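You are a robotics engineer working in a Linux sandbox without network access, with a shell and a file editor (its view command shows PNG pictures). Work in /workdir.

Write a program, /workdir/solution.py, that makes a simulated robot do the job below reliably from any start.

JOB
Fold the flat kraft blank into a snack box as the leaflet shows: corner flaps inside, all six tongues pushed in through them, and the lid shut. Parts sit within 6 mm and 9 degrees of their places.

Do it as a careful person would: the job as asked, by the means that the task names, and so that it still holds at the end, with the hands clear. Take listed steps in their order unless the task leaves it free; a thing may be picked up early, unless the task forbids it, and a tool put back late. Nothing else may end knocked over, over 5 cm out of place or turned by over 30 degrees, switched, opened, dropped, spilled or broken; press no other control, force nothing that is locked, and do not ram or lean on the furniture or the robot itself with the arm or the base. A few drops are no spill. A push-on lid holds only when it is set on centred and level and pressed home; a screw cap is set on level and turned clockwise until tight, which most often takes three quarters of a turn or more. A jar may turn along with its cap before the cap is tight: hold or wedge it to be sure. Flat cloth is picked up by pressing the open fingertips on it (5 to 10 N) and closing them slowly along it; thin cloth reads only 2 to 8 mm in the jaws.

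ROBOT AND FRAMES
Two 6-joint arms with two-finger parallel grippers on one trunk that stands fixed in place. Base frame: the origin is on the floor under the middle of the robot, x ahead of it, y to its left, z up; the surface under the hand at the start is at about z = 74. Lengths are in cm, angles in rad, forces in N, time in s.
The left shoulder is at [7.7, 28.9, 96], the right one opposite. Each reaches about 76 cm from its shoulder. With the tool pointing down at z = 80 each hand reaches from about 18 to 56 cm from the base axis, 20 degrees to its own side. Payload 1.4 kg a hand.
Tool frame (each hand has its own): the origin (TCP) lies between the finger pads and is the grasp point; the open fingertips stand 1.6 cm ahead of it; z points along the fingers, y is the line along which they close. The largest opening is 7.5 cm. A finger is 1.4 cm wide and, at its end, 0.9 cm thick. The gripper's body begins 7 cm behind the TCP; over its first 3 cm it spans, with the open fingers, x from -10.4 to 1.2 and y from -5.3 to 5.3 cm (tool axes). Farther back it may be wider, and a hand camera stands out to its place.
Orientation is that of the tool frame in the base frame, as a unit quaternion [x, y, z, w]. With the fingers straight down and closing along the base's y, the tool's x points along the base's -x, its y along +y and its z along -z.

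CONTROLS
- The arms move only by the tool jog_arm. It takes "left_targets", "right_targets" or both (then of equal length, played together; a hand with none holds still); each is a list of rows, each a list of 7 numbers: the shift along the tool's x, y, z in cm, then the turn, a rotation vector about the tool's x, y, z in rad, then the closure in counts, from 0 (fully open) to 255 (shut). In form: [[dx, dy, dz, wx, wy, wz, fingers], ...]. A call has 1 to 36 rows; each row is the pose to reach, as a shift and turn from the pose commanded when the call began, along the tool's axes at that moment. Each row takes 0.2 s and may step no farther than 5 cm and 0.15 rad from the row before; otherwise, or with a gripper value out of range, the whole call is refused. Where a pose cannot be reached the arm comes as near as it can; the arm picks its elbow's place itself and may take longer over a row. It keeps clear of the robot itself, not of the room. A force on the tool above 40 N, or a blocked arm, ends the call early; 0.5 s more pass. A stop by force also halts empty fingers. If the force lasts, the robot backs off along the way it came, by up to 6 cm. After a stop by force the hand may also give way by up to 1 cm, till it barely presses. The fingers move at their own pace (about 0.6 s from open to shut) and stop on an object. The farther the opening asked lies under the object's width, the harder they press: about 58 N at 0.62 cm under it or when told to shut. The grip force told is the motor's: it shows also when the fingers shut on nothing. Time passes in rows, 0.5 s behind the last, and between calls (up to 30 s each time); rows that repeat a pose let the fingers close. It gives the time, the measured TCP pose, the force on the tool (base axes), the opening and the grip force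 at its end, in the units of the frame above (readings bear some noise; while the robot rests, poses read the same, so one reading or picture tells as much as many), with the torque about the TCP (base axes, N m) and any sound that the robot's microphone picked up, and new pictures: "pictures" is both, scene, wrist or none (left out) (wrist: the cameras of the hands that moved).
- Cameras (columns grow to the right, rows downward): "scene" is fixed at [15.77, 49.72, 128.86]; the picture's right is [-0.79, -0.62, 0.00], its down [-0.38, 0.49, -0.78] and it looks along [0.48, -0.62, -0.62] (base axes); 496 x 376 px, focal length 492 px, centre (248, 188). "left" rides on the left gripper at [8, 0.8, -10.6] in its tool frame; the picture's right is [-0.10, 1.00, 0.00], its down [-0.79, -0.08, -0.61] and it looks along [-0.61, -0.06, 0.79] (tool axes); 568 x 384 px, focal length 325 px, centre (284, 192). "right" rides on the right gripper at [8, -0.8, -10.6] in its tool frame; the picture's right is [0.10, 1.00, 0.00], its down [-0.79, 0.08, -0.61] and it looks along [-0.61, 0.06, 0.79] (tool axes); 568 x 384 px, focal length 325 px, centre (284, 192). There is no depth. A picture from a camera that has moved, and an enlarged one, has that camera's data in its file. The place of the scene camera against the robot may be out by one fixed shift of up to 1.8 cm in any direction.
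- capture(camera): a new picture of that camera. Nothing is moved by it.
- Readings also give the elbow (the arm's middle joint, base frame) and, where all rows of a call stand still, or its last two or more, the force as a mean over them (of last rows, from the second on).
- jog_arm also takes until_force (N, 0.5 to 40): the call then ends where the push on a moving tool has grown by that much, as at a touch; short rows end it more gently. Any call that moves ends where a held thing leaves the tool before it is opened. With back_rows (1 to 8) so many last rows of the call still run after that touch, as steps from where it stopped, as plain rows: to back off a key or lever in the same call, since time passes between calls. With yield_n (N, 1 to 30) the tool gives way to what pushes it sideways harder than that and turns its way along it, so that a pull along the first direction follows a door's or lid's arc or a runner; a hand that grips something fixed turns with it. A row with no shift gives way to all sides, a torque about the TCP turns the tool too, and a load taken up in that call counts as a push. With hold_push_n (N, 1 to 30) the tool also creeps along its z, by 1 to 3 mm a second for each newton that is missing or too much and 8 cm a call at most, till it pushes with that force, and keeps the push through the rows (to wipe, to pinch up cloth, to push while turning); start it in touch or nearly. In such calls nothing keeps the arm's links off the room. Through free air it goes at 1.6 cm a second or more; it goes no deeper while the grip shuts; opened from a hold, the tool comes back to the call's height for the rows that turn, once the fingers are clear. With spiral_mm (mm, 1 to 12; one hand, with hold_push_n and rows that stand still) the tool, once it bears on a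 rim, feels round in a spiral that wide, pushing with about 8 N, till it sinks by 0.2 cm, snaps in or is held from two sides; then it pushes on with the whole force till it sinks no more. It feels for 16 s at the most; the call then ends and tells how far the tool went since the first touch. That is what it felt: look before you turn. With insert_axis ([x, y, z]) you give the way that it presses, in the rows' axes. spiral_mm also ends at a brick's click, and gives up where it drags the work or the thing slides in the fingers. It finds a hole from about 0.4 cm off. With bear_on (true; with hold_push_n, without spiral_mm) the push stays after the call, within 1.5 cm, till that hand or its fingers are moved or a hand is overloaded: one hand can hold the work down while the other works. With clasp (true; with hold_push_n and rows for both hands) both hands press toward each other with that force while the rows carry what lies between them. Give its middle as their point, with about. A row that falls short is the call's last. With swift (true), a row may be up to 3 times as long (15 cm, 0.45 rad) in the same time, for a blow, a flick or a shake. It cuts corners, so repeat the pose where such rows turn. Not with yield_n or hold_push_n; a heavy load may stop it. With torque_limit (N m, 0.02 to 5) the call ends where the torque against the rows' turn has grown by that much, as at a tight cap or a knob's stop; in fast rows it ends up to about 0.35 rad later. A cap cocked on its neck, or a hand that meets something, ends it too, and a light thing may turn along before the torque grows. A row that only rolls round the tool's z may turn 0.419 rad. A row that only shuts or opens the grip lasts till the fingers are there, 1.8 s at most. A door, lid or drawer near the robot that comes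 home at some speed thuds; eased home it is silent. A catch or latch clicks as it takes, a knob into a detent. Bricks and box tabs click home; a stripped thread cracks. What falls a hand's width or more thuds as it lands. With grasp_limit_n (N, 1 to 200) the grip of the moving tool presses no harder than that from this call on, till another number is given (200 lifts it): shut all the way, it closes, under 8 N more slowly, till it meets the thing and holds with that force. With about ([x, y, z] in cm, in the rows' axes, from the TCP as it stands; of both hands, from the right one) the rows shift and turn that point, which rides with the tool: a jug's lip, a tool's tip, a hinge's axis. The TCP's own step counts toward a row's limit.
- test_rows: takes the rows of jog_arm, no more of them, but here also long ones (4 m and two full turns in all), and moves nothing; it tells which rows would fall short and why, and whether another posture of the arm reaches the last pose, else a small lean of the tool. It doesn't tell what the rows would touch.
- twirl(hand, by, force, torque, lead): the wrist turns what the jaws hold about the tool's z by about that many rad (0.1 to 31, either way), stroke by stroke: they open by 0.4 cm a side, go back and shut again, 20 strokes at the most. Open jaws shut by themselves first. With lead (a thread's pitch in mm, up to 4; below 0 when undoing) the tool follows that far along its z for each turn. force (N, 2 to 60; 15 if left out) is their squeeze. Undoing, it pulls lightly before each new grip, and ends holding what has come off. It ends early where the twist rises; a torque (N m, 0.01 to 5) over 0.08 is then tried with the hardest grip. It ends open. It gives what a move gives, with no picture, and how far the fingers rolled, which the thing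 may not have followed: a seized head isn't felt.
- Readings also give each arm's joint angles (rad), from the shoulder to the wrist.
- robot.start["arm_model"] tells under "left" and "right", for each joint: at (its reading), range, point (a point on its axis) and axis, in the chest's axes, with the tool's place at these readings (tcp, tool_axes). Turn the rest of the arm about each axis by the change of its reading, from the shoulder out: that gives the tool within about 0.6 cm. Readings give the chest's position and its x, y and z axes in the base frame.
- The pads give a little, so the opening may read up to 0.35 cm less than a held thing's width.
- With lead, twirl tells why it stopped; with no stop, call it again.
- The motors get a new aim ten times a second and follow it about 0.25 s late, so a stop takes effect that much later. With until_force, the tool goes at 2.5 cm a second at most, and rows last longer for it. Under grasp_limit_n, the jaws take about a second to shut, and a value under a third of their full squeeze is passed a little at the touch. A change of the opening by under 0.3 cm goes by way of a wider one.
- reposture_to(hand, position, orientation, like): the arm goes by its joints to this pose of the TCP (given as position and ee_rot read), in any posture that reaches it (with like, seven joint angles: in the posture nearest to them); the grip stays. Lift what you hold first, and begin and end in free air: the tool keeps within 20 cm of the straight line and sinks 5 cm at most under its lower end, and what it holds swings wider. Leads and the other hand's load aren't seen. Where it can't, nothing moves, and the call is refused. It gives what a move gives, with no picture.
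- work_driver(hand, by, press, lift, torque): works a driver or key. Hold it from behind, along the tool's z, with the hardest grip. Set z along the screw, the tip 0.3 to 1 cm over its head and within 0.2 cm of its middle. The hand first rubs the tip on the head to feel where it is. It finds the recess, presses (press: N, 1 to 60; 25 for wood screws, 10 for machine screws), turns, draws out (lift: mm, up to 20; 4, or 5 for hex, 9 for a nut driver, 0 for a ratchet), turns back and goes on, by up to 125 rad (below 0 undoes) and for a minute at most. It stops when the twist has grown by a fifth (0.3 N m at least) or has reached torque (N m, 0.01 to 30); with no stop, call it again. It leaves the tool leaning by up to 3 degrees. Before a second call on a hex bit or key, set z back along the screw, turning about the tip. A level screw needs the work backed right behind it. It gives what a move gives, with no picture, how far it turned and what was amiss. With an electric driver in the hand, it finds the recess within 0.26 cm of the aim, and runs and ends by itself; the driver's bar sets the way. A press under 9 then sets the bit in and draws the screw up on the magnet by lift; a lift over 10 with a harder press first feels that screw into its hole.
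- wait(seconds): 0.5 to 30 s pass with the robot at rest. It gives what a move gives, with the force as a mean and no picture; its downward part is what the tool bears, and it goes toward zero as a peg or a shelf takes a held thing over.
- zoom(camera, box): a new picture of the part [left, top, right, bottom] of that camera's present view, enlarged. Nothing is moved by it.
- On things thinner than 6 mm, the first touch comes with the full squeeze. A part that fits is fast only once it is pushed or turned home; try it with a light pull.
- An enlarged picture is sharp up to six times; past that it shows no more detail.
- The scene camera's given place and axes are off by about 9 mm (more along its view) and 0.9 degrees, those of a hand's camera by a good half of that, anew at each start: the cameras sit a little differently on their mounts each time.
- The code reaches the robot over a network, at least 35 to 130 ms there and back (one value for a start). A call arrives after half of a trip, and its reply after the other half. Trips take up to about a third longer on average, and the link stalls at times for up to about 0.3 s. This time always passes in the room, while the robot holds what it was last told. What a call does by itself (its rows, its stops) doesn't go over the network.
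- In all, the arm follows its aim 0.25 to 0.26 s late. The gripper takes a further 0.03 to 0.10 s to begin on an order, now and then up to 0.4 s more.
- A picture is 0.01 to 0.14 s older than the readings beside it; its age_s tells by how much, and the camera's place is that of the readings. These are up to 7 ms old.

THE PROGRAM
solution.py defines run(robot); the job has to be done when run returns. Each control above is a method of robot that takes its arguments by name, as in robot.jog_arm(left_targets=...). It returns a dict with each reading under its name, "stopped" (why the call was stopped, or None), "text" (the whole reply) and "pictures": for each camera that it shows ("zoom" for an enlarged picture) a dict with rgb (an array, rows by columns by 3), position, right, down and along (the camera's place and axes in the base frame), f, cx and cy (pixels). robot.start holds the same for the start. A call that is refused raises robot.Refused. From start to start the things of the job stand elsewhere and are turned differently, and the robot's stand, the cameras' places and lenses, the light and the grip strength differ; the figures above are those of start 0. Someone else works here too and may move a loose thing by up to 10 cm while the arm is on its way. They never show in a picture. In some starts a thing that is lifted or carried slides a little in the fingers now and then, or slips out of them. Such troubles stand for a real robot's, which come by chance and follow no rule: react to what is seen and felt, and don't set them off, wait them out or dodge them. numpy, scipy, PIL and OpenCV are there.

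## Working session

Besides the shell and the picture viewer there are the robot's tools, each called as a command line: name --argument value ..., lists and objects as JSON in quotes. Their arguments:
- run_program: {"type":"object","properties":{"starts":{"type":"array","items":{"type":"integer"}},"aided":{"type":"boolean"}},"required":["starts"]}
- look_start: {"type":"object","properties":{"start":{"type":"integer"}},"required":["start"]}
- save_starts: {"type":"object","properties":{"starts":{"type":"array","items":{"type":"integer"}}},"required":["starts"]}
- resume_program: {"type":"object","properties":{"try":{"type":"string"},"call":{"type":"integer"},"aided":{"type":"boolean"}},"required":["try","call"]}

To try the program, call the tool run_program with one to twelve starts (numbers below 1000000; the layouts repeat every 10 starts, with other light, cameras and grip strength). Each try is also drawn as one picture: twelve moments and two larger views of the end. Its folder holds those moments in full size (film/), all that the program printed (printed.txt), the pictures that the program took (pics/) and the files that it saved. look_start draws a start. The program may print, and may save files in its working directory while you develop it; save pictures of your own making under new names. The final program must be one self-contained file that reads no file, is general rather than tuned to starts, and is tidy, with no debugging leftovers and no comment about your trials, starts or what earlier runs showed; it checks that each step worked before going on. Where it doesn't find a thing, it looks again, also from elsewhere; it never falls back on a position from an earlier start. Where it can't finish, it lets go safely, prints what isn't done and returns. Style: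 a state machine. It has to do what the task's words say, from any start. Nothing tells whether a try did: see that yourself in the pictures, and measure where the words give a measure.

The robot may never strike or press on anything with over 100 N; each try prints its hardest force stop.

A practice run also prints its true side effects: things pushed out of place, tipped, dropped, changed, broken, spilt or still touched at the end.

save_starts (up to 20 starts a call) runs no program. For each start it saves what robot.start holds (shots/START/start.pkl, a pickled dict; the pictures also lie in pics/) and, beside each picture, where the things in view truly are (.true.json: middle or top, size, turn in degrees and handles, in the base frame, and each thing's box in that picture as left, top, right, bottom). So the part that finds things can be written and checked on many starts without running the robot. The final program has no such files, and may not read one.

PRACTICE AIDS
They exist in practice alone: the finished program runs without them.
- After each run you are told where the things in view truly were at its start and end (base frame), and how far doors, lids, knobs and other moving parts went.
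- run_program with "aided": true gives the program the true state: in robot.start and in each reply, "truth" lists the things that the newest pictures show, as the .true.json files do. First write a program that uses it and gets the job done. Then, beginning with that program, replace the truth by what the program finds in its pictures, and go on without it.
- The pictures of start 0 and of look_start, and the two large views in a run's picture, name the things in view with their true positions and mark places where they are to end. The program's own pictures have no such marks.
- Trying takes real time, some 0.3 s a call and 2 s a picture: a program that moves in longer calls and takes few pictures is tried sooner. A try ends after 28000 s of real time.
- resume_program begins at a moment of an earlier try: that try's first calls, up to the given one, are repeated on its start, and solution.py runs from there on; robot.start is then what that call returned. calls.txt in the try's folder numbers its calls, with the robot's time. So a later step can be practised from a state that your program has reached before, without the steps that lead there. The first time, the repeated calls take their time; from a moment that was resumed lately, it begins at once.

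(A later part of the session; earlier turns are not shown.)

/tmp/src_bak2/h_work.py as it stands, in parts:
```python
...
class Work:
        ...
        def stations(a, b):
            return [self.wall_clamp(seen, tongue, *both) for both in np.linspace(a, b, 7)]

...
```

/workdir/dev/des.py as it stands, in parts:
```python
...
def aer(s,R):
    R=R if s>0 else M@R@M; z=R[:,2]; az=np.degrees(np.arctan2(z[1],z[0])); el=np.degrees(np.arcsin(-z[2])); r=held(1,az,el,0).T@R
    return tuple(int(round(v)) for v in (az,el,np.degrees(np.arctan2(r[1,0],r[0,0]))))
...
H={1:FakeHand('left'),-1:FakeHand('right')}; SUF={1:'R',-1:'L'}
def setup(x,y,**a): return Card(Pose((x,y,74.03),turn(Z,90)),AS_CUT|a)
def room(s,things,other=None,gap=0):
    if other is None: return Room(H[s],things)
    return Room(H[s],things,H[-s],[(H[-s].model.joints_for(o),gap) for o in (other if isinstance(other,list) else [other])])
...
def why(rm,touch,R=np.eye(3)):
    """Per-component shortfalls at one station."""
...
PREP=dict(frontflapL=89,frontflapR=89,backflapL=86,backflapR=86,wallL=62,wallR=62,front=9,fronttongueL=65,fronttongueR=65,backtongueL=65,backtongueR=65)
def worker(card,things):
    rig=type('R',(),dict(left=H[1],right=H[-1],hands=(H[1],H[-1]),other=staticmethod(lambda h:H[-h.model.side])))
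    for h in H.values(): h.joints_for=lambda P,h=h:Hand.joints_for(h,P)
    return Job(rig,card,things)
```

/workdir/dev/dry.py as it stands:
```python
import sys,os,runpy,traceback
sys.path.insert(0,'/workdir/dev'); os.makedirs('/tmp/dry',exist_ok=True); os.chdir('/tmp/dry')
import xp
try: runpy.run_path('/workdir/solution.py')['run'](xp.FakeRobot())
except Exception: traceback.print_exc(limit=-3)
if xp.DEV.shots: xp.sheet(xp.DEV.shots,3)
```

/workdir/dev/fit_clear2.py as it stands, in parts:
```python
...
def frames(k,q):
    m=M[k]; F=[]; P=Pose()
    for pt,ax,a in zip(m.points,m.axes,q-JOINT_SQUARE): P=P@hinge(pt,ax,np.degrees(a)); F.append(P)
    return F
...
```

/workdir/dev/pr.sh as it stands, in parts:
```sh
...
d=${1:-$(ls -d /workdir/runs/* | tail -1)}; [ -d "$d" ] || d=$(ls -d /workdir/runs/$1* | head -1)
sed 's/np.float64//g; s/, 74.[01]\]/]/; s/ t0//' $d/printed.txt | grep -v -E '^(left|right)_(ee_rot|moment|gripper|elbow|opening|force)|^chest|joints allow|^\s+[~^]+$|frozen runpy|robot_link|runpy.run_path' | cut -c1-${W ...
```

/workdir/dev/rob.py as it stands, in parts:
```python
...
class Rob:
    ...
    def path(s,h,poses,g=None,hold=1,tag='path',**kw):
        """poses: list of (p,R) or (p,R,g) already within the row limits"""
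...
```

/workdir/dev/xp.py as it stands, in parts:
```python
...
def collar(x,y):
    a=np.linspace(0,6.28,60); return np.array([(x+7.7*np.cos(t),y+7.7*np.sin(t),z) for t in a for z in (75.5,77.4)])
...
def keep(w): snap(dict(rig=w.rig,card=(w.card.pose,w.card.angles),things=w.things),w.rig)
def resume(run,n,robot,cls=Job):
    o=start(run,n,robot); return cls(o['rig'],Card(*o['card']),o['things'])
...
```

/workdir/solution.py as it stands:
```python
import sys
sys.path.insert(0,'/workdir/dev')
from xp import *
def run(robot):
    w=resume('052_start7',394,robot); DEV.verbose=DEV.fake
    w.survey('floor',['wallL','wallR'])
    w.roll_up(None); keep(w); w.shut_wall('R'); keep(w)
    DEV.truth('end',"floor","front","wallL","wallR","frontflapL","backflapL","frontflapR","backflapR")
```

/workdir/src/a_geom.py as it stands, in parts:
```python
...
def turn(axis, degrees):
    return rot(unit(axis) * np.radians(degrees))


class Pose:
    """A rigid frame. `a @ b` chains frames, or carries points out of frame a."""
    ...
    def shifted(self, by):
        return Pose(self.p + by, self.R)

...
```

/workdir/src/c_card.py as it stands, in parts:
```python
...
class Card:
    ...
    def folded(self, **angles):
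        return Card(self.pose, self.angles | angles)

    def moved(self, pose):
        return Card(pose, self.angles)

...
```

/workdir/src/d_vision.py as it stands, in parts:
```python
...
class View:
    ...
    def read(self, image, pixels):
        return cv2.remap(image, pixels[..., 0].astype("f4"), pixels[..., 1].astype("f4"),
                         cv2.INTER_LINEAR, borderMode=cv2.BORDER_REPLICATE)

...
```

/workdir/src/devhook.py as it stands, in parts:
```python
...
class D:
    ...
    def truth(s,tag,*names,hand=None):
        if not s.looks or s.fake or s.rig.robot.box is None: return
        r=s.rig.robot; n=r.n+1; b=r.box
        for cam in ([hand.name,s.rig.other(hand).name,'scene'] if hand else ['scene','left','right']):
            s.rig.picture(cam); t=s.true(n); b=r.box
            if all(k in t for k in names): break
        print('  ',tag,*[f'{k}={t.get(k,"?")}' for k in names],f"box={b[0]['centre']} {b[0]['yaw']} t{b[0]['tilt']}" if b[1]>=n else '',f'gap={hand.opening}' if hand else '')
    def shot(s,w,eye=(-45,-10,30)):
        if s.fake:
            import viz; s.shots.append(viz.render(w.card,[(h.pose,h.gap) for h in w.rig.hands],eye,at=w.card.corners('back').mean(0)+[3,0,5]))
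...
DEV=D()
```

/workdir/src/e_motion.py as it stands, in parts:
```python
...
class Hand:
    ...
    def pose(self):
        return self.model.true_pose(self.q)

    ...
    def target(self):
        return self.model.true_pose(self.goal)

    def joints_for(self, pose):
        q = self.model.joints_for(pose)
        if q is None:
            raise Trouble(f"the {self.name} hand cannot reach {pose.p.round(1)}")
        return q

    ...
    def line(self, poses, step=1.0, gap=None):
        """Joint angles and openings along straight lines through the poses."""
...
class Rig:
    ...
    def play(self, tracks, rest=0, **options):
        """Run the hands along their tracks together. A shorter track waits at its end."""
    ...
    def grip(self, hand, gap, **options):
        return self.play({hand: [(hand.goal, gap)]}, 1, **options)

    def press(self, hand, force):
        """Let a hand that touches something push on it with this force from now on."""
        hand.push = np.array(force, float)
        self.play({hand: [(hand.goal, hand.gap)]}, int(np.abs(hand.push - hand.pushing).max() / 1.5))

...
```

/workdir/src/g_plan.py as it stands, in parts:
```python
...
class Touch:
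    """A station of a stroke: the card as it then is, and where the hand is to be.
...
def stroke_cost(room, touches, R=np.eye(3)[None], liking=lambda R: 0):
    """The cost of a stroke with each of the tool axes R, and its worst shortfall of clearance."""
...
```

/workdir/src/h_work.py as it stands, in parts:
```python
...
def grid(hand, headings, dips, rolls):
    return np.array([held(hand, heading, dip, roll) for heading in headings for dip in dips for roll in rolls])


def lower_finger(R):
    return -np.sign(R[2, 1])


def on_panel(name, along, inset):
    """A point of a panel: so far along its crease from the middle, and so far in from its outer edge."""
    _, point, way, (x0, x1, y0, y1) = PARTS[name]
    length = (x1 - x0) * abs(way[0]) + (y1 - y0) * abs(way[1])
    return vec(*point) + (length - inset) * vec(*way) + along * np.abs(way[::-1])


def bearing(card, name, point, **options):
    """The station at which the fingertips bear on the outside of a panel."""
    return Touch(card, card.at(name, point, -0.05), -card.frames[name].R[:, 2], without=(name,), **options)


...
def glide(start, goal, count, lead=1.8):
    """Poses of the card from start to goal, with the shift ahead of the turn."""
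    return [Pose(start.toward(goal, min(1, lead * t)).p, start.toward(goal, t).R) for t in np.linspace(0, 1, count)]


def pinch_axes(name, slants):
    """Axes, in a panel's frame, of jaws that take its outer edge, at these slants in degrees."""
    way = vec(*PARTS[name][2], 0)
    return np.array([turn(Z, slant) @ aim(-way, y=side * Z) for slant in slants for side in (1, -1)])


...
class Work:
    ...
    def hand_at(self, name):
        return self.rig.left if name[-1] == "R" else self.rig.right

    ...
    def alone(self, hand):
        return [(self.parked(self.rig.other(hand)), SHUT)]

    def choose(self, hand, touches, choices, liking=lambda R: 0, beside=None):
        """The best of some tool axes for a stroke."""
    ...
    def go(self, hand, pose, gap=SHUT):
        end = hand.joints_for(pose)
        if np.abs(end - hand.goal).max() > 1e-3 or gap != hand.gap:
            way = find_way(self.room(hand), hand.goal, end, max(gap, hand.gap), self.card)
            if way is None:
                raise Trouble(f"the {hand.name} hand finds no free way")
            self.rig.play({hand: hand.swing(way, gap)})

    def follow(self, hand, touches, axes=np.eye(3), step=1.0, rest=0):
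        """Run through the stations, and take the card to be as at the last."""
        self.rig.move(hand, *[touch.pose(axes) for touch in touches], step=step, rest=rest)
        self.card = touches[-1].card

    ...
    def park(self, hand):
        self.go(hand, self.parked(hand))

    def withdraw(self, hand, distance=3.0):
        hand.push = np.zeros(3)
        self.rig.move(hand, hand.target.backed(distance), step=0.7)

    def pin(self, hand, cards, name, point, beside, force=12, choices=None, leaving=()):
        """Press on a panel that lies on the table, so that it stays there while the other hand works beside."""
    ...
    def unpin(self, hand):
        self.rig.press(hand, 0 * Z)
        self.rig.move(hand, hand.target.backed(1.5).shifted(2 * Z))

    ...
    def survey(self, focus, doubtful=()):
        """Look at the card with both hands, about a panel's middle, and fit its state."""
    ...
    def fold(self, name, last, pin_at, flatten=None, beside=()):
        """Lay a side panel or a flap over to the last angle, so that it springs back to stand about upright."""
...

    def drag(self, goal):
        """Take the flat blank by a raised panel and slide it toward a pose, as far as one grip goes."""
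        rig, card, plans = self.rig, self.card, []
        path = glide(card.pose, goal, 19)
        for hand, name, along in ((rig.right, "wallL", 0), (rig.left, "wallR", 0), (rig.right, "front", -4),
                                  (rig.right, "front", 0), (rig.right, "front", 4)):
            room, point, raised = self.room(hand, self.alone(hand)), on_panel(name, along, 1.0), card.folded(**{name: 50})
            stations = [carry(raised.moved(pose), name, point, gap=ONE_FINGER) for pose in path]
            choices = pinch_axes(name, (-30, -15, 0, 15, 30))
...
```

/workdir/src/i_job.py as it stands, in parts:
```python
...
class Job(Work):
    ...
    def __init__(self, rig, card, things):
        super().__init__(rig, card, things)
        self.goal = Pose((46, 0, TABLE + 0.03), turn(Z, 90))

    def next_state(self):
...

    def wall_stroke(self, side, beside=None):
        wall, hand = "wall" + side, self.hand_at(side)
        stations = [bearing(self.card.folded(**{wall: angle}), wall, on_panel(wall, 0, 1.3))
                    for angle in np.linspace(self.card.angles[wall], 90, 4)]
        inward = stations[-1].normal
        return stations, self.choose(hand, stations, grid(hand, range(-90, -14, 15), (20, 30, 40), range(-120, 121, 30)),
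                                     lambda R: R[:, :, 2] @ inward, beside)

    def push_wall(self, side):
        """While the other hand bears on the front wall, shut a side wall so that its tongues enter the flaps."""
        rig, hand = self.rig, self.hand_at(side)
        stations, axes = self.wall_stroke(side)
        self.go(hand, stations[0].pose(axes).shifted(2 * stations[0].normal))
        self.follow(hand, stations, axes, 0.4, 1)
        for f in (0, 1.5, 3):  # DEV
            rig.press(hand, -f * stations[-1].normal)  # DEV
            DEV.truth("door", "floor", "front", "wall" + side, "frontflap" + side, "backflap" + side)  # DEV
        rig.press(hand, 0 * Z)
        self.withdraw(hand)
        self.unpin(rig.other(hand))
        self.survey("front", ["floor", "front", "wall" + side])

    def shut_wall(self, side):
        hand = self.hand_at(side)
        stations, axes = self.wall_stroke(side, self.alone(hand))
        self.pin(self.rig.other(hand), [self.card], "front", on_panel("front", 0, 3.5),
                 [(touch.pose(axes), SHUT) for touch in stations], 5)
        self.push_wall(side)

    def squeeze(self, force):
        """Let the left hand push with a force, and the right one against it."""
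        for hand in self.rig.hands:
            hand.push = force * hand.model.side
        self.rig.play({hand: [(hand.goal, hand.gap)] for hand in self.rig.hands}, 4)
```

```bash
cd /workdir; cat > /tmp/s3.py <<'E'
import sys; sys.path.insert(0,'/workdir/dev')
from des import *
ims=[]
for bx,by,cx in ((48,0,43.5),(52,9,53.5),(56,0,43.5),(64,3,53.5),(67,3,53.5)):
  card=setup(bx,by,**(PREP|dict(floor=88,front=88,wallL=83,wallR=83))); w=worker(card,collar(cx,-25 if cx>50 else -30))
  for s in (1,-1):
    wall='wall'+SUF[s]; rm=w.room(H[s],w.alone(H[s])); out=[]
    for sl in (-35,-30,-25,-20,-15,15,20,25,30,35):
      ch=pinch_axes(wall,(sl,))
      c90=card.folded(**{wall:90})
      st=[Touch(card,c90.at(wall,on_panel(wall,-1.0,d)),ride=c90.frames[wall].R,gap=3,without=(wall,)) for d in (0.8,-2)]
      c,wo=stroke_cost(rm,st,ch); k=c.argmin()
      if c[k]<6: out.append(f'{aer(s,st[0].ride@ch[k])}:{c[k]:.1f}'); last=(st,ch[k])
    print(bx,s,*out); 
    if out: print('    ',why(rm,last[0][0],last[1]),'|',why(rm,last[0][1],last[1]))
E
python3 /tmp/s3.py | sed 's/np.float64//g; s/(\([-0-9.inf]*\))/\1/g'
```

```text
48 1
48 -1
52 1 (0, 37, 0):3.7 (0, 32, 0):2.2 (0, 27, 0):1.5 (0, 22, 0):4.7
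     spare=0.29 j2 front=0.03 lip=0.61 lidflapR=0.51 table=0.15 all=0.61 | spare=0.20 j2 table=0.05 all=1.38
52 -1 (0, 17, 0):5.8 (0, 22, 0):2.0 (0, 27, 0):1.5 (0, 32, 0):2.2 (0, 37, 0):3.7
     spare=0.83 j4 front=1.12 all=1.12 | spare=0.80 j4 all=-1.41
56 1 (0, 37, 0):3.7 (0, 32, 0):2.2 (0, 27, 0):1.5 (0, 22, 0):2.0 (0, 17, 0):5.8
     spare=0.46 j3 lid=0.13 lip=1.74 skirtR=0.34 lidflapR=1.73 table=1.40 all=1.74 | spare=0.45 j3 lip=0.34 lidflapR=0.34 table=1.31 all=1.31
56 -1 (0, 17, 0):5.8 (0, 22, 0):2.0 (0, 27, 0):1.5 (0, 32, 0):2.2 (0, 37, 0):3.7
     spare=0.85 j2 front=1.12 all=1.12 | spare=0.77 j2 all=-1.41
64 1 (0, 37, 0):3.7 (0, 32, 0):2.2 (0, 27, 0):1.5 (0, 22, 0):2.0 (0, 17, 0):5.8
     spare=0.51 j3 lid=0.13 lip=1.74 skirtR=0.34 lidflapR=1.73 table=1.40 all=1.74 | spare=0.46 j3 lip=0.34 lidflapR=0.34 table=1.31 all=1.31
64 -1 (0, 17, 0):5.8 (0, 22, 0):2.0 (0, 27, 0):1.5 (0, 32, 0):2.2 (0, 37, 0):3.7
     spare=1.04 j4 front=1.12 all=1.12 | spare=1.01 j4 all=-1.41
67 1 (0, 37, 0):3.7 (0, 32, 0):2.2 (0, 27, 0):1.5 (0, 22, 0):2.0 (0, 17, 0):5.8
     spare=0.57 j3 lid=0.13 lip=1.74 skirtR=0.34 lidflapR=1.73 table=1.40 all=1.74 | spare=0.51 j3 lip=0.34 lidflapR=0.34 table=1.31 all=1.31
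67 -1 (0, 17, 0):5.8 (0, 22, 0):2.0 (0, 27, 0):1.5 (0, 32, 0):2.2 (0, 37, 0):3.7
     spare=1.07 j4 front=1.12 all=1.12 | spare=1.04 j4 all=-1.41
```

```bash
cd /workdir; python3 - <<'E'
s=open('src/i_job.py').read()
old=s[s.index("        for f in (0, 1.5, 3):"):s.index("        rig.press(hand, 0 * Z)\n        self.withdraw(hand)\n        self.unpin(rig.other")]
new='''        rig.press(hand, -1.5 * stations[-1].normal)
        other = rig.other(hand)
        for f in (0, 0.6, 1.2, 1.8, 2.4):  # DEV
            rig.press(other, -4.5 * Z - f * self.card.pose.R[:, 1]); rig.grip(other, SHUT)  # DEV
            DEV.truth(f"door {f}", "floor", "front", "wall" + side, "frontflap" + side, "backflap" + side)  # DEV
        rig.press(other, -4.5 * Z); DEV.truth(f"back", "floor", "front", "wall" + side, "frontflap" + side, "backflap" + side)  # DEV
'''
s=s.replace(old,new)
open('src/i_job.py','w').write(s)
E
time python3 dev/dry.py | tail -3
```

```text
   choose L (-65, 78, 0) -0.3/-4.5
   choose R (-65, 62, 0) -0.1/-3.2
SNAP dry call 473 
real	0m22.412s
user	0m22.052s
sys	0m0.542s
```

resume_program --try "052_start7" --call 394 --aided true

```text
start 7: the program ran to its end; ended at 900 s after 93 calls; force stops 0; side effects: none; picture: runs/057_start7/film.png
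truly, at the start (base frame, cm): kraft snack box middle [44.6, -4.2, 74.0], turned -1.0 degrees; kraft snack box left back tongue middle [33.1, 0.0, 75.0], turned to -0.0 degrees (shut 65.0, open 0.0); kraft snack box left lid skirt middle [36.1, 13.9, 74.3], turned to 12.0 degrees (shut 90.0, open 0.0); kraft snack box left back corner flap middle [36.3, 4.5, 74.0], turned to 0.0 degrees (shut 90.0, open 0.0); kraft snack box left lid tongue middle [35.9, 17.7, 74.4], turned to -0.0 degrees (shut 36.0, open 0.0); kraft snack box left front corner flap middle [34.7, -12.6, 74.7], turned to -0.0 degrees (shut 90.0, open 0.0); kraft snack box left front tongue middle [32.9, -7.8, 75.0], turned to -0.0 degrees (shut 65.0, open 0.0); kraft snack box left lid corner flap middle [36.1, 21.2, 74.3], turned to -0.0 degrees (shut 90.0, open 0.0); kraft snack box left wall middle [34.7, -4.0, 74.7], turned to 11.9 degrees (shut 90.0, open 0.0); kraft snack box front wall middle [44.3, -13.0, 74.7], turned to 11.8 degrees (shut 90.0, open 0.0); kraft snack box lid middle [45.0, 13.7, 74.0], turned to -0.0 degrees (shut 90.0, open 0.0); kraft snack box back wall middle [44.8, 4.7, 74.0], turned to -0.0 degrees (shut 90.0, open 0.0); large gold collar middle [43.5, -30.0, 75.7], turned -90.0 degrees; kraft snack box lid lip middle [45.2, 21.0, 74.4], turned to 12.0 degrees (shut 90.0, open 0.0); kraft snack box right front corner flap middle [54.0, -13.1, 74.7], turned to -0.0 degrees (shut 90.0, open 0.0); kraft snack box right back corner flap middle [53.2, 4.0, 74.0], turned to 0.0 degrees (shut 90.0, open 0.0)
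truly, at the end (base frame, cm): kraft snack box middle [44.7, 0.1, 79.7], turned 88.0 degrees; kraft snack box left front corner flap middle [41.6, -6.5, 82.8], turned to 90.0 degrees (shut 90.0, open 0.0); kraft snack box front wall middle [41.8, 0.2, 85.7], turned to 87.9 degrees (shut 90.0, open 0.0); kraft snack box right front corner flap middle [41.9, 7.0, 82.8], turned to 89.6 degrees (shut 90.0, open 0.0); kraft snack box left wall middle [41.5, -7.1, 79.8], turned to 82.6 degrees (shut 90.0, open 0.0); kraft snack box right wall middle [41.9, 7.5, 79.8], turned to 82.5 degrees (shut 90.0, open 0.0); kraft snack box left back tongue middle [39.2, -6.6, 76.0], turned to 61.1 degrees (shut 65.0, open 0.0); kraft snack box left back corner flap middle [41.5, -6.6, 75.7], turned to 88.8 degrees (shut 90.0, open 0.0); kraft snack box right back tongue middle [39.6, 7.2, 76.0], turned to 61.8 degrees (shut 65.0, open 0.0); kraft snack box right back corner flap middle [41.9, 7.0, 75.7], turned to 88.8 degrees (shut 90.0, open 0.0); kraft snack box left lid skirt middle [32.0, -8.5, 74.4], turned to 12.0 degrees (shut 90.0, open 0.0); kraft snack box left lid tongue middle [28.3, -8.6, 74.4], turned to -0.0 degrees (shut 36.0, open 0.0); kraft snack box right lid skirt middle [32.5, 9.4, 74.4], turned to 12.0 degrees (shut 90.0, open 0.0); kraft snack box left lid corner flap middle [24.7, -8.4, 74.3], turned to 0.0 degrees (shut 90.0, open 0.0); kraft snack box right lid tongue middle [28.8, 9.8, 74.4], turned to -0.0 degrees (shut 36.0, open 0.0); kraft snack box back wall middle [41.3, 0.2, 74.0], turned to 88.1 degrees (shut 90.0, open 0.0)
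truly, parts that move: kraft snack box left back tongue turns from 65 (shut) to 0 (open) degrees: -0 at the start, -0 to 61.1 on the way, 61.1 at the end; kraft snack box left lid skirt turns from 90 (shut) to 0 (open) degrees: 12 at the start, 12 to 12 on the way, 12 at the end; kraft snack box left back corner flap turns from 90 (shut) to 0 (open) degrees: 0 at the start, 0 to 89.1 on the way, 88.8 at the end; kraft snack box left lid tongue turns from 36 (shut) to 0 (open) degrees: -0 at the start, -0 to -0 on the way, -0 at the end; kraft snack box left front corner flap turns from 90 (shut) to 0 (open) degrees: -0 at the start, -0 to 90 on the way, 90 at the end; kraft snack box left front tongue turns from 65 (shut) to 0 (open) degrees: -0 at the start, -0 to 59.3 on the way, 59.2 at the end; kraft snack box left lid corner flap turns from 90 (shut) to 0 (open) degrees: -0 at the start, -0 to -0 on the way, 0 at the end; kraft snack box left wall turns from 90 (shut) to 0 (open) degrees: 11.9 at the start, 11.9 to 82.6 on the way, 82.6 at the end
  SEEN 400 t=11 (1275, 1397) [48.4  0.6] 90.3 fronttongueL=65(59) backtongueL=65(61) fronttongueR=65(60) backtongueR=65(62)
   edge 0 0.48 0.41
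   risen -0.41 0.47
   unpinned floor=90.6 front=91.1 wallL=64.8 wallR=64.7 box=[43.4, 0.0, 79.7] 90.0 t91 
   door 0 floor=90.6 front=91.1 wallL=82.5 frontflapL=89.9 backflapL=89.1 box=[43.5, 0.3, 79.7] 90.0 t91 
   door 0.6 floor=90.6 front=91.1 wallL=82.5 frontflapL=89.9 backflapL=89.1 box=[43.5, 0.3, 79.7] 90.0 t91 
   door 1.2 floor=90.6 front=91.1 wallL=82.6 frontflapL=89.9 backflapL=89.1 box=[43.5, 0.4, 79.7] 90.0 t91 
   door 1.8 floor=90.6 front=91.1 wallL=82.6 frontflapL=89.9 backflapL=89.1 box=[43.6, 0.4, 79.7] 89.0 t91 
   door 2.4 floor=90.4 front=91.1 wallL=82.6 frontflapL=89.9 backflapL=89.1 box=[44.2, 0.3, 79.7] 86.0 t90 
   back floor=90.6 front=91.1 wallL=82.6 frontflapL=89.9 backflapL=89.1 box=[44.2, 0.3, 79.8] 86.0 t91 
  SEEN 452 t=140 (1006, 1136) [49.2  0.5] 86.6 front=88 wallL=83 backflapL=85(89) fronttongueL=65(59) backtongueL=65(61) wallR=67 backflapR=88 fronttongueR=65(60) backtongueR=65(62)
SNAP 057_start7 call 452 
   door 0 floor=90.6 front=91.1 wallR=82.3 frontflapR=89.5 backflapR=89.1 box=[44.3, 0.0, 79.7] 86.0 t91 
   door 0.6 floor=90.6 front=91.1 wallR=82.4 frontflapR=89.5 backflapR=89.1 box=[44.3, 0.0, 79.7] 86.0 t90 
   door 1.2 floor=90.6 front=91.1 wallR=82.4 frontflapR=89.5 backflapR=89.1 box=[44.3, -0.1, 79.7] 87.0 t90 
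   door 1.8 floor=90.4 front=91.1 wallR=82.4 frontflapR=89.5 backflapR=89.0 box=[44.4, -0.1, 79.7] 88.0 t90 
   door 2.4 floor=90.1 front=91.1 wallR=82.5 frontflapR=89.5 backflapR=89.0 box=[44.5, -0.1, 79.7] 88.0 t90 
   back floor=90.2 front=91.1 wallR=82.5 frontflapR=89.5 backflapR=89.0 box=[44.5, -0.1, 79.7] 88.0 t90 
  SEEN 486 t=197 (1006, 1117) [49.4  0.7] 89.0 frontflapL=87(90) backflapL=82(89) backtongueL=65(61) wallR=83 backflapR=90 fronttongueR=65(60) backtongueR=65(62)
SNAP 057_start7 call 486 
   end floor=88.1 front=87.9 wallL=82.6 wallR=82.5 frontflapL=90.0 backflapL=88.8 frontflapR=89.6 backflapR=88.8 box=[44.7, 0.1, 79.7] 88.0 t88
```

```bash
cd /workdir; python3 - <<'E'
s=open('src/i_job.py').read()
old=s[s.index("    def wall_stroke(self"):]
new='''    def wall_stroke(self, side, beside=None):
        wall, hand = "wall" + side, self.hand_at(side)
        stations = [bearing(self.card.folded(**{wall: angle}), wall, on_panel(wall, 0, 1.3))
                    for angle in np.linspace(self.card.angles[wall], 83, 3)]
        return stations, self.choose(hand, stations, *from_the_side(hand), beside)

    def push_wall(self, side):
        """While the other hand bears on the front wall, shut a side wall so that its tongues enter the flaps."""
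        rig, hand = self.rig, self.hand_at(side)
        stations, axes = self.wall_stroke(side)
        self.go(hand, stations[0].pose(axes).shifted(2 * stations[0].normal))
        self.follow(hand, stations, axes, 0.4, 1)
        rig.press(hand, -1.5 * stations[-1].normal)
        DEV.truth("door", "floor", "front", "wall" + side, "frontflap" + side, "backflap" + side)  # DEV
        rig.press(hand, 0 * Z)
        self.withdraw(hand)
        self.unpin(rig.other(hand))
        self.survey("front", ["floor", "front", "wall" + side])

    def shut_wall(self, side):
        hand = self.hand_at(side)
        stations, axes = self.wall_stroke(side, self.alone(hand))
        self.pin(self.rig.other(hand), [self.card], "front", on_panel("front", 0, 3.5),
                 [(touch.pose(axes), SHUT) for touch in stations], 5)
        self.push_wall(side)

    def slide_out(self, _):
        """Squeeze both side walls home, and slide the box away until the whole lid lies on the table."""
        goal = Pose((self.lip_x + PARTS["lip"][1][1], self.goal.p[1], self.goal.p[2]), self.goal.R)
        self.clasp(glide(self.card.pose, goal, 17, 1))
        self.survey("lid", ["wallL", "wallR"])
'''
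s=s.replace(old,new)
s=s.replace("""        self.goal = Pose((46, 0, TABLE + 0.03), turn(Z, 90))
""","""        self.goal, self.lip_x = Pose((48.5, 0, TABLE + 0.03), turn(Z, 90)), 39
""")
open('src/i_job.py','w').write(s)
s=open('src/h_work.py').read()
s=s.replace('''def lower_finger(R):''','''def from_the_side(hand):
    """Tool axes with which to push toward the other hand, and how much each is disliked."""
    return grid(hand, range(-90, -29, 15), (15, 25, 35), range(-120, 121, 30)), lambda R: hand.model.side * R[:, 1, 2]


def lower_finger(R):''')
s=s.replace('''    def drag(self, goal):''','''    def squeeze(self, force):
        """Let the hands push toward each other."""
        for hand in self.rig.hands:
            hand.push = -force * hand.model.side * Y
        self.rig.play({hand: [(hand.goal, hand.gap)] for hand in self.rig.hands}, 4)

    def clasp(self, poses, force=3.0):
        """Take the box between both hands, by its side walls, and carry it through these poses."""
        rig, shut, ways = self.rig, self.card.folded(wallL=90, wallR=90), {}
        for side in SIDES:
            hand, wall = self.hand_at(side), "wall" + side
            stations = [bearing(shut.moved(pose), wall, on_panel(wall, 1.3, 1.3), ride=pose.R @ poses[0].R.T)
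                        for pose in poses]
            axes = self.choose(hand, stations[::4], *from_the_side(hand), self.alone(hand))
            ways[hand] = [touch.pose(axes) for touch in stations]
        for hand in rig.hands:
            self.park(hand)
        for hand in rig.hands:
            self.go(hand, ways[hand][0].shifted(3 * hand.model.side * Y))
        rig.play({hand: hand.line(ways[hand][:1], 0.3) for hand in rig.hands})
        DEV.truth("clasp", "floor", "front", "wallL", "wallR", "frontflapL", "frontflapR", "backflapL", "backflapR")  # DEV
        self.squeeze(force)
        DEV.truth("squeezed", "floor", "front", "wallL", "wallR", "frontflapL", "frontflapR", "backflapL", "backflapR"); DEV.shot(self)  # DEV
        rig.play({hand: [(hand.joints_for(pose), SHUT) for pose in ways[hand]] for hand in rig.hands}, 1)
        self.card = shut.moved(poses[-1]); DEV.shot(self)
        self.squeeze(0)
        rig.play({hand: hand.line([hand.target.shifted(3 * hand.model.side * Y)], 0.4) for hand in rig.hands})

    def drag(self, goal):''')
open('src/h_work.py','w').write(s)
E
cat > solution.py <<'E'
import sys
sys.path.insert(0,'/workdir/dev')
from xp import *
def run(robot):
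    w=resume('057_start7',486,robot); DEV.verbose=DEV.fake
    w.survey('front',['wallL','wallR'])
    w.slide_out(None); keep(w)
    DEV.truth('end',"floor","front","wallL","wallR","frontflapL","backflapL","frontflapR","backflapR")
    for n in 'LR':
        w.fold('lidflap'+n,152,(-2*SIDES[n],25.3),'lip'); w.unpin(w.rig.other(w.hand_at(n))); w.survey('lid',['lidflap'+n,'lip']); keep(w)
    for n in 'LR':
        w.fold('skirt'+n,150,(-2.5*SIDES[n],19)); w.unpin(w.rig.other(w.hand_at(n))); w.survey('lid',['skirt'+n]); keep(w)
E
time python3 dev/dry.py | tail -40
```

```text
   choose L (-65, 78, 0) -0.3/-4.5
   choose R (-65, 62, 0) -0.1/-3.2
   choose R (-90, 15, -90) -1.1/-0.4
   choose L (-90, 25, -90) -1.2/-0.9
   choose L (-65, 78, 0) -0.3/-4.5
   choose R (-65, 62, 0) -0.1/-3.2
SNAP dry call 507 
   pick R (26, 79, 27) -1.1/-0.8
   choose L (-90, 65, -90) -0.2/-0.7
   edge 3 0.0 0.0
   begun 0.0 0.0
   risen 0.0 0.0
   choose L (-65, 78, 0) -0.3/-4.5
   choose R (-65, 62, 0) -0.1/-3.2
SNAP dry call 530 
   pick L (26, 79, 27) -1.1/-0.7
   choose R (-30, 55, -30) -0.2/-0.6
   edge 3 0.0 0.0
   begun 0.0 0.0
   risen 0.0 0.0
   choose L (-65, 78, 0) -0.3/-4.5
   choose R (-65, 62, 0) -0.1/-3.2
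SNAP dry call 553 
   pick R (6, 50, 8) -0.6/-0.2
   choose L (-75, 55, 60) -0.2/-0.6
   edge 3 0.0 0.0
   begun 0.0 0.0
   risen 0.0 0.0
   choose L (-65, 78, 0) -0.3/-4.5
   choose R (-65, 62, 0) -0.1/-3.2
SNAP dry call 576 
   pick L (6, 50, 8) -0.6/-0.2
   choose R (-75, 55, 60) 0.1/0.0
   edge 3 0.0 0.0
   begun 0.0 0.0
   risen 0.0 0.0
   choose L (-65, 78, 0) -0.3/-4.5
   choose R (-65, 62, 0) -0.1/-3.2
SNAP dry call 599 
real	1m10.735s
user	1m9.056s
sys	0m1.239s
```

resume_program --try "057_start7" --call 486 --aided true

```text
start 7: the program ran to its end; ended at 1174 s after 132 calls; force stops 0; side effects: none; picture: runs/058_start7/film.png
truly, at the start (base frame, cm): kraft snack box middle [44.6, -4.2, 74.0], turned -1.0 degrees; kraft snack box left back tongue middle [33.1, 0.0, 75.0], turned to -0.0 degrees (shut 65.0, open 0.0); kraft snack box left lid skirt middle [36.1, 13.9, 74.3], turned to 12.0 degrees (shut 90.0, open 0.0); kraft snack box left back corner flap middle [36.3, 4.5, 74.0], turned to 0.0 degrees (shut 90.0, open 0.0); kraft snack box left lid tongue middle [35.9, 17.7, 74.4], turned to -0.0 degrees (shut 36.0, open 0.0); kraft snack box left front corner flap middle [34.7, -12.6, 74.7], turned to -0.0 degrees (shut 90.0, open 0.0); kraft snack box left front tongue middle [32.9, -7.8, 75.0], turned to -0.0 degrees (shut 65.0, open 0.0); kraft snack box left lid corner flap middle [36.1, 21.2, 74.3], turned to -0.0 degrees (shut 90.0, open 0.0); kraft snack box left wall middle [34.7, -4.0, 74.7], turned to 11.9 degrees (shut 90.0, open 0.0); kraft snack box front wall middle [44.3, -13.0, 74.7], turned to 11.8 degrees (shut 90.0, open 0.0); kraft snack box lid middle [45.0, 13.7, 74.0], turned to -0.0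 degrees (shut 90.0, open 0.0); kraft snack box back wall middle [44.8, 4.7, 74.0], turned to -0.0 degrees (shut 90.0, open 0.0); large gold collar middle [43.5, -30.0, 75.7], turned -90.0 degrees; kraft snack box lid lip middle [45.2, 21.0, 74.4], turned to 12.0 degrees (shut 90.0, open 0.0); kraft snack box right front corner flap middle [54.0, -13.1, 74.7], turned to -0.0 degrees (shut 90.0, open 0.0); kraft snack box right back corner flap middle [53.2, 4.0, 74.0], turned to 0.0 degrees (shut 90.0, open 0.0)
truly, at the end (base frame, cm): kraft snack box middle [58.3, -0.8, 79.7], turned 90.0 degrees; kraft snack box left lid tongue middle [42.1, -8.2, 75.8], turned to -0.0 degrees (shut 36.0, open 0.0); kraft snack box left lid corner flap middle [38.7, -8.2, 75.9], turned to 83.8 degrees (shut 90.0, open 0.0); kraft snack box right lid tongue middle [42.2, 7.0, 75.8], turned to -0.0 degrees (shut 36.0, open 0.0); kraft snack box right lid skirt middle [45.9, 6.9, 75.5], turned to 87.1 degrees (shut 90.0, open 0.0); kraft snack box left lid skirt middle [45.8, -8.2, 75.5], turned to 91.5 degrees (shut 90.0, open 0.0); kraft snack box right lid corner flap middle [38.7, 7.1, 75.8], turned to 79.5 degrees (shut 90.0, open 0.0); kraft snack box right front corner flap middle [55.4, 5.3, 82.8], turned to 104.3 degrees (shut 90.0, open 0.0); kraft snack box right wall middle [55.3, 6.2, 79.8], turned to 90.2 degrees (shut 90.0, open 0.0); kraft snack box front wall middle [55.3, -0.7, 85.6], turned to 88.4 degrees (shut 90.0, open 0.0); kraft snack box left front corner flap middle [55.3, -7.5, 82.8], turned to 89.9 degrees (shut 90.0, open 0.0); kraft snack box right back tongue middle [53.1, 5.5, 76.0], turned to 62.1 degrees (shut 65.0, open 0.0); kraft snack box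 left wall middle [55.3, -7.6, 79.8], turned to 90.3 degrees (shut 90.0, open 0.0); kraft snack box lid middle [45.8, -0.7, 74.0], turned to -0.0 degrees (shut 90.0, open 0.0); kraft snack box lid lip middle [38.5, -0.7, 74.2], turned to 5.3 degrees (shut 90.0, open 0.0); kraft snack box left back tongue middle [53.0, -6.9, 76.0], turned to 61.5 degrees (shut 65.0, open 0.0)
truly, parts that move: kraft snack box left back tongue turns from 65 (shut) to 0 (open) degrees: -0 at the start, -0 to 61.5 on the way, 61.5 at the end; kraft snack box left lid skirt turns from 90 (shut) to 0 (open) degrees: 12 at the start, 12 to 153.7 on the way, 91.5 at the end; kraft snack box left back corner flap turns from 90 (shut) to 0 (open) degrees: 0 at the start, 0 to 94.6 on the way, 90.7 at the end; kraft snack box left lid tongue turns from 36 (shut) to 0 (open) degrees: -0 at the start, -0 to -0 on the way, -0 at the end; kraft snack box left front corner flap turns from 90 (shut) to 0 (open) degrees: -0 at the start, -0 to 97.5 on the way, 89.9 at the end; kraft snack box left front tongue turns from 65 (shut) to 0 (open) degrees: -0 at the start, -0 to 59.3 on the way, 59.2 at the end; kraft snack box left lid corner flap turns from 90 (shut) to 0 (open) degrees: -0 at the start, -0 to 149 on the way, 83.8 at the end; kraft snack box left wall turns from 90 (shut) to 0 (open) degrees: 11.9 at the start, 11.9 to 90.5 on the way, 90.3 at the end
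  SEEN 492 t=174 (965, 1078) [49.  1.] 90.9 frontflapL=89 backflapL=81(89) backtongueL=65(61) fronttongueR=65(60) backtongueR=65(62)
   clasp floor=89.8 front=87.9 wallL=86.6 wallR=82.8 frontflapL=97.5 frontflapR=89.9 backflapL=89.2 backflapR=89.0 box=[44.4, 0.3, 79.8] 91.0 t90 
   squeezed floor=88.2 front=88.8 wallL=90.5 wallR=90.5 frontflapL=95.7 frontflapR=104.5 backflapL=94.0 backflapR=95.2 box=[44.3, 0.4, 79.8] 90.0 t89 
  SEEN 509 t=221 (1329, 1488) [63.1  0. ] 89.8 frontflapL=88(94) lidflapL=-1 backtongueL=65(61) frontflapR=104 backflapR=94(93) backtongueR=65(62)
SNAP 058_start7 call 509 
   end floor=? front=88.7 wallL=90.5 wallR=90.5 frontflapL=93.8 backflapL=? frontflapR=104.4 backflapR=? box=[58.3, -0.7, 79.7] 89.0 t88 
   edge 3 0.05 0.01
   begun 0.03 0.11
   risen 1.16 0.2
   over lidflapL=148.9 box=[58.4, -0.7, 79.7] 89.0 t87 
  SEEN 539 t=291 (1287, 1451) [63.1  0.1] 89.9 lip=5 frontflapL=86(91) backtongueL=65(61) backflapR=94(92) backtongueR=65(62)
SNAP 058_start7 call 539 
   edge 3 -0.23 -0.09
   begun 0.01 -0.17
   risen 0.69 0.3
   over lidflapR=142.2 box=[58.1, -0.8, 79.7] 89.0 t88 
  SEEN 566 t=357 (1279, 1437) [63.1 -0.1] 89.8 frontflapL=85(90) backtongueL=65(61) backflapR=94(91) lidflapR=84 backtongueR=65(62)
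SNAP 058_start7 call 566 
   edge 3 0.2 -0.11
   begun -0.16 0.06
   risen 1.04 0.09
   over skirtL=153.1 box=[58.2, -0.7, 79.7] 90.0 t88 
  SEEN 593 t=411 (1264, 1433) [63.1 -0. ] 90.3 frontflapL=86(90) skirtL=91 lidflapL=83 backtongueL=65(62) backflapR=93(90) backtongueR=65(62)
SNAP 058_start7 call 593 
   edge 3 -0.04 -0.11
   begun -0.01 -0.2
   risen 0.92 -0.03
   over skirtR=147.2 box=[58.3, -0.8, 79.7] 90.0 t88 
  SEEN 618 t=480 (1168, 1400) [63.1  0.1] 90.4 frontflapL=86(90) backtongueL=65(62) backflapR=93(90) lidflapR=80 backtongueR=65(62)
SNAP 058_start7 call 618
```

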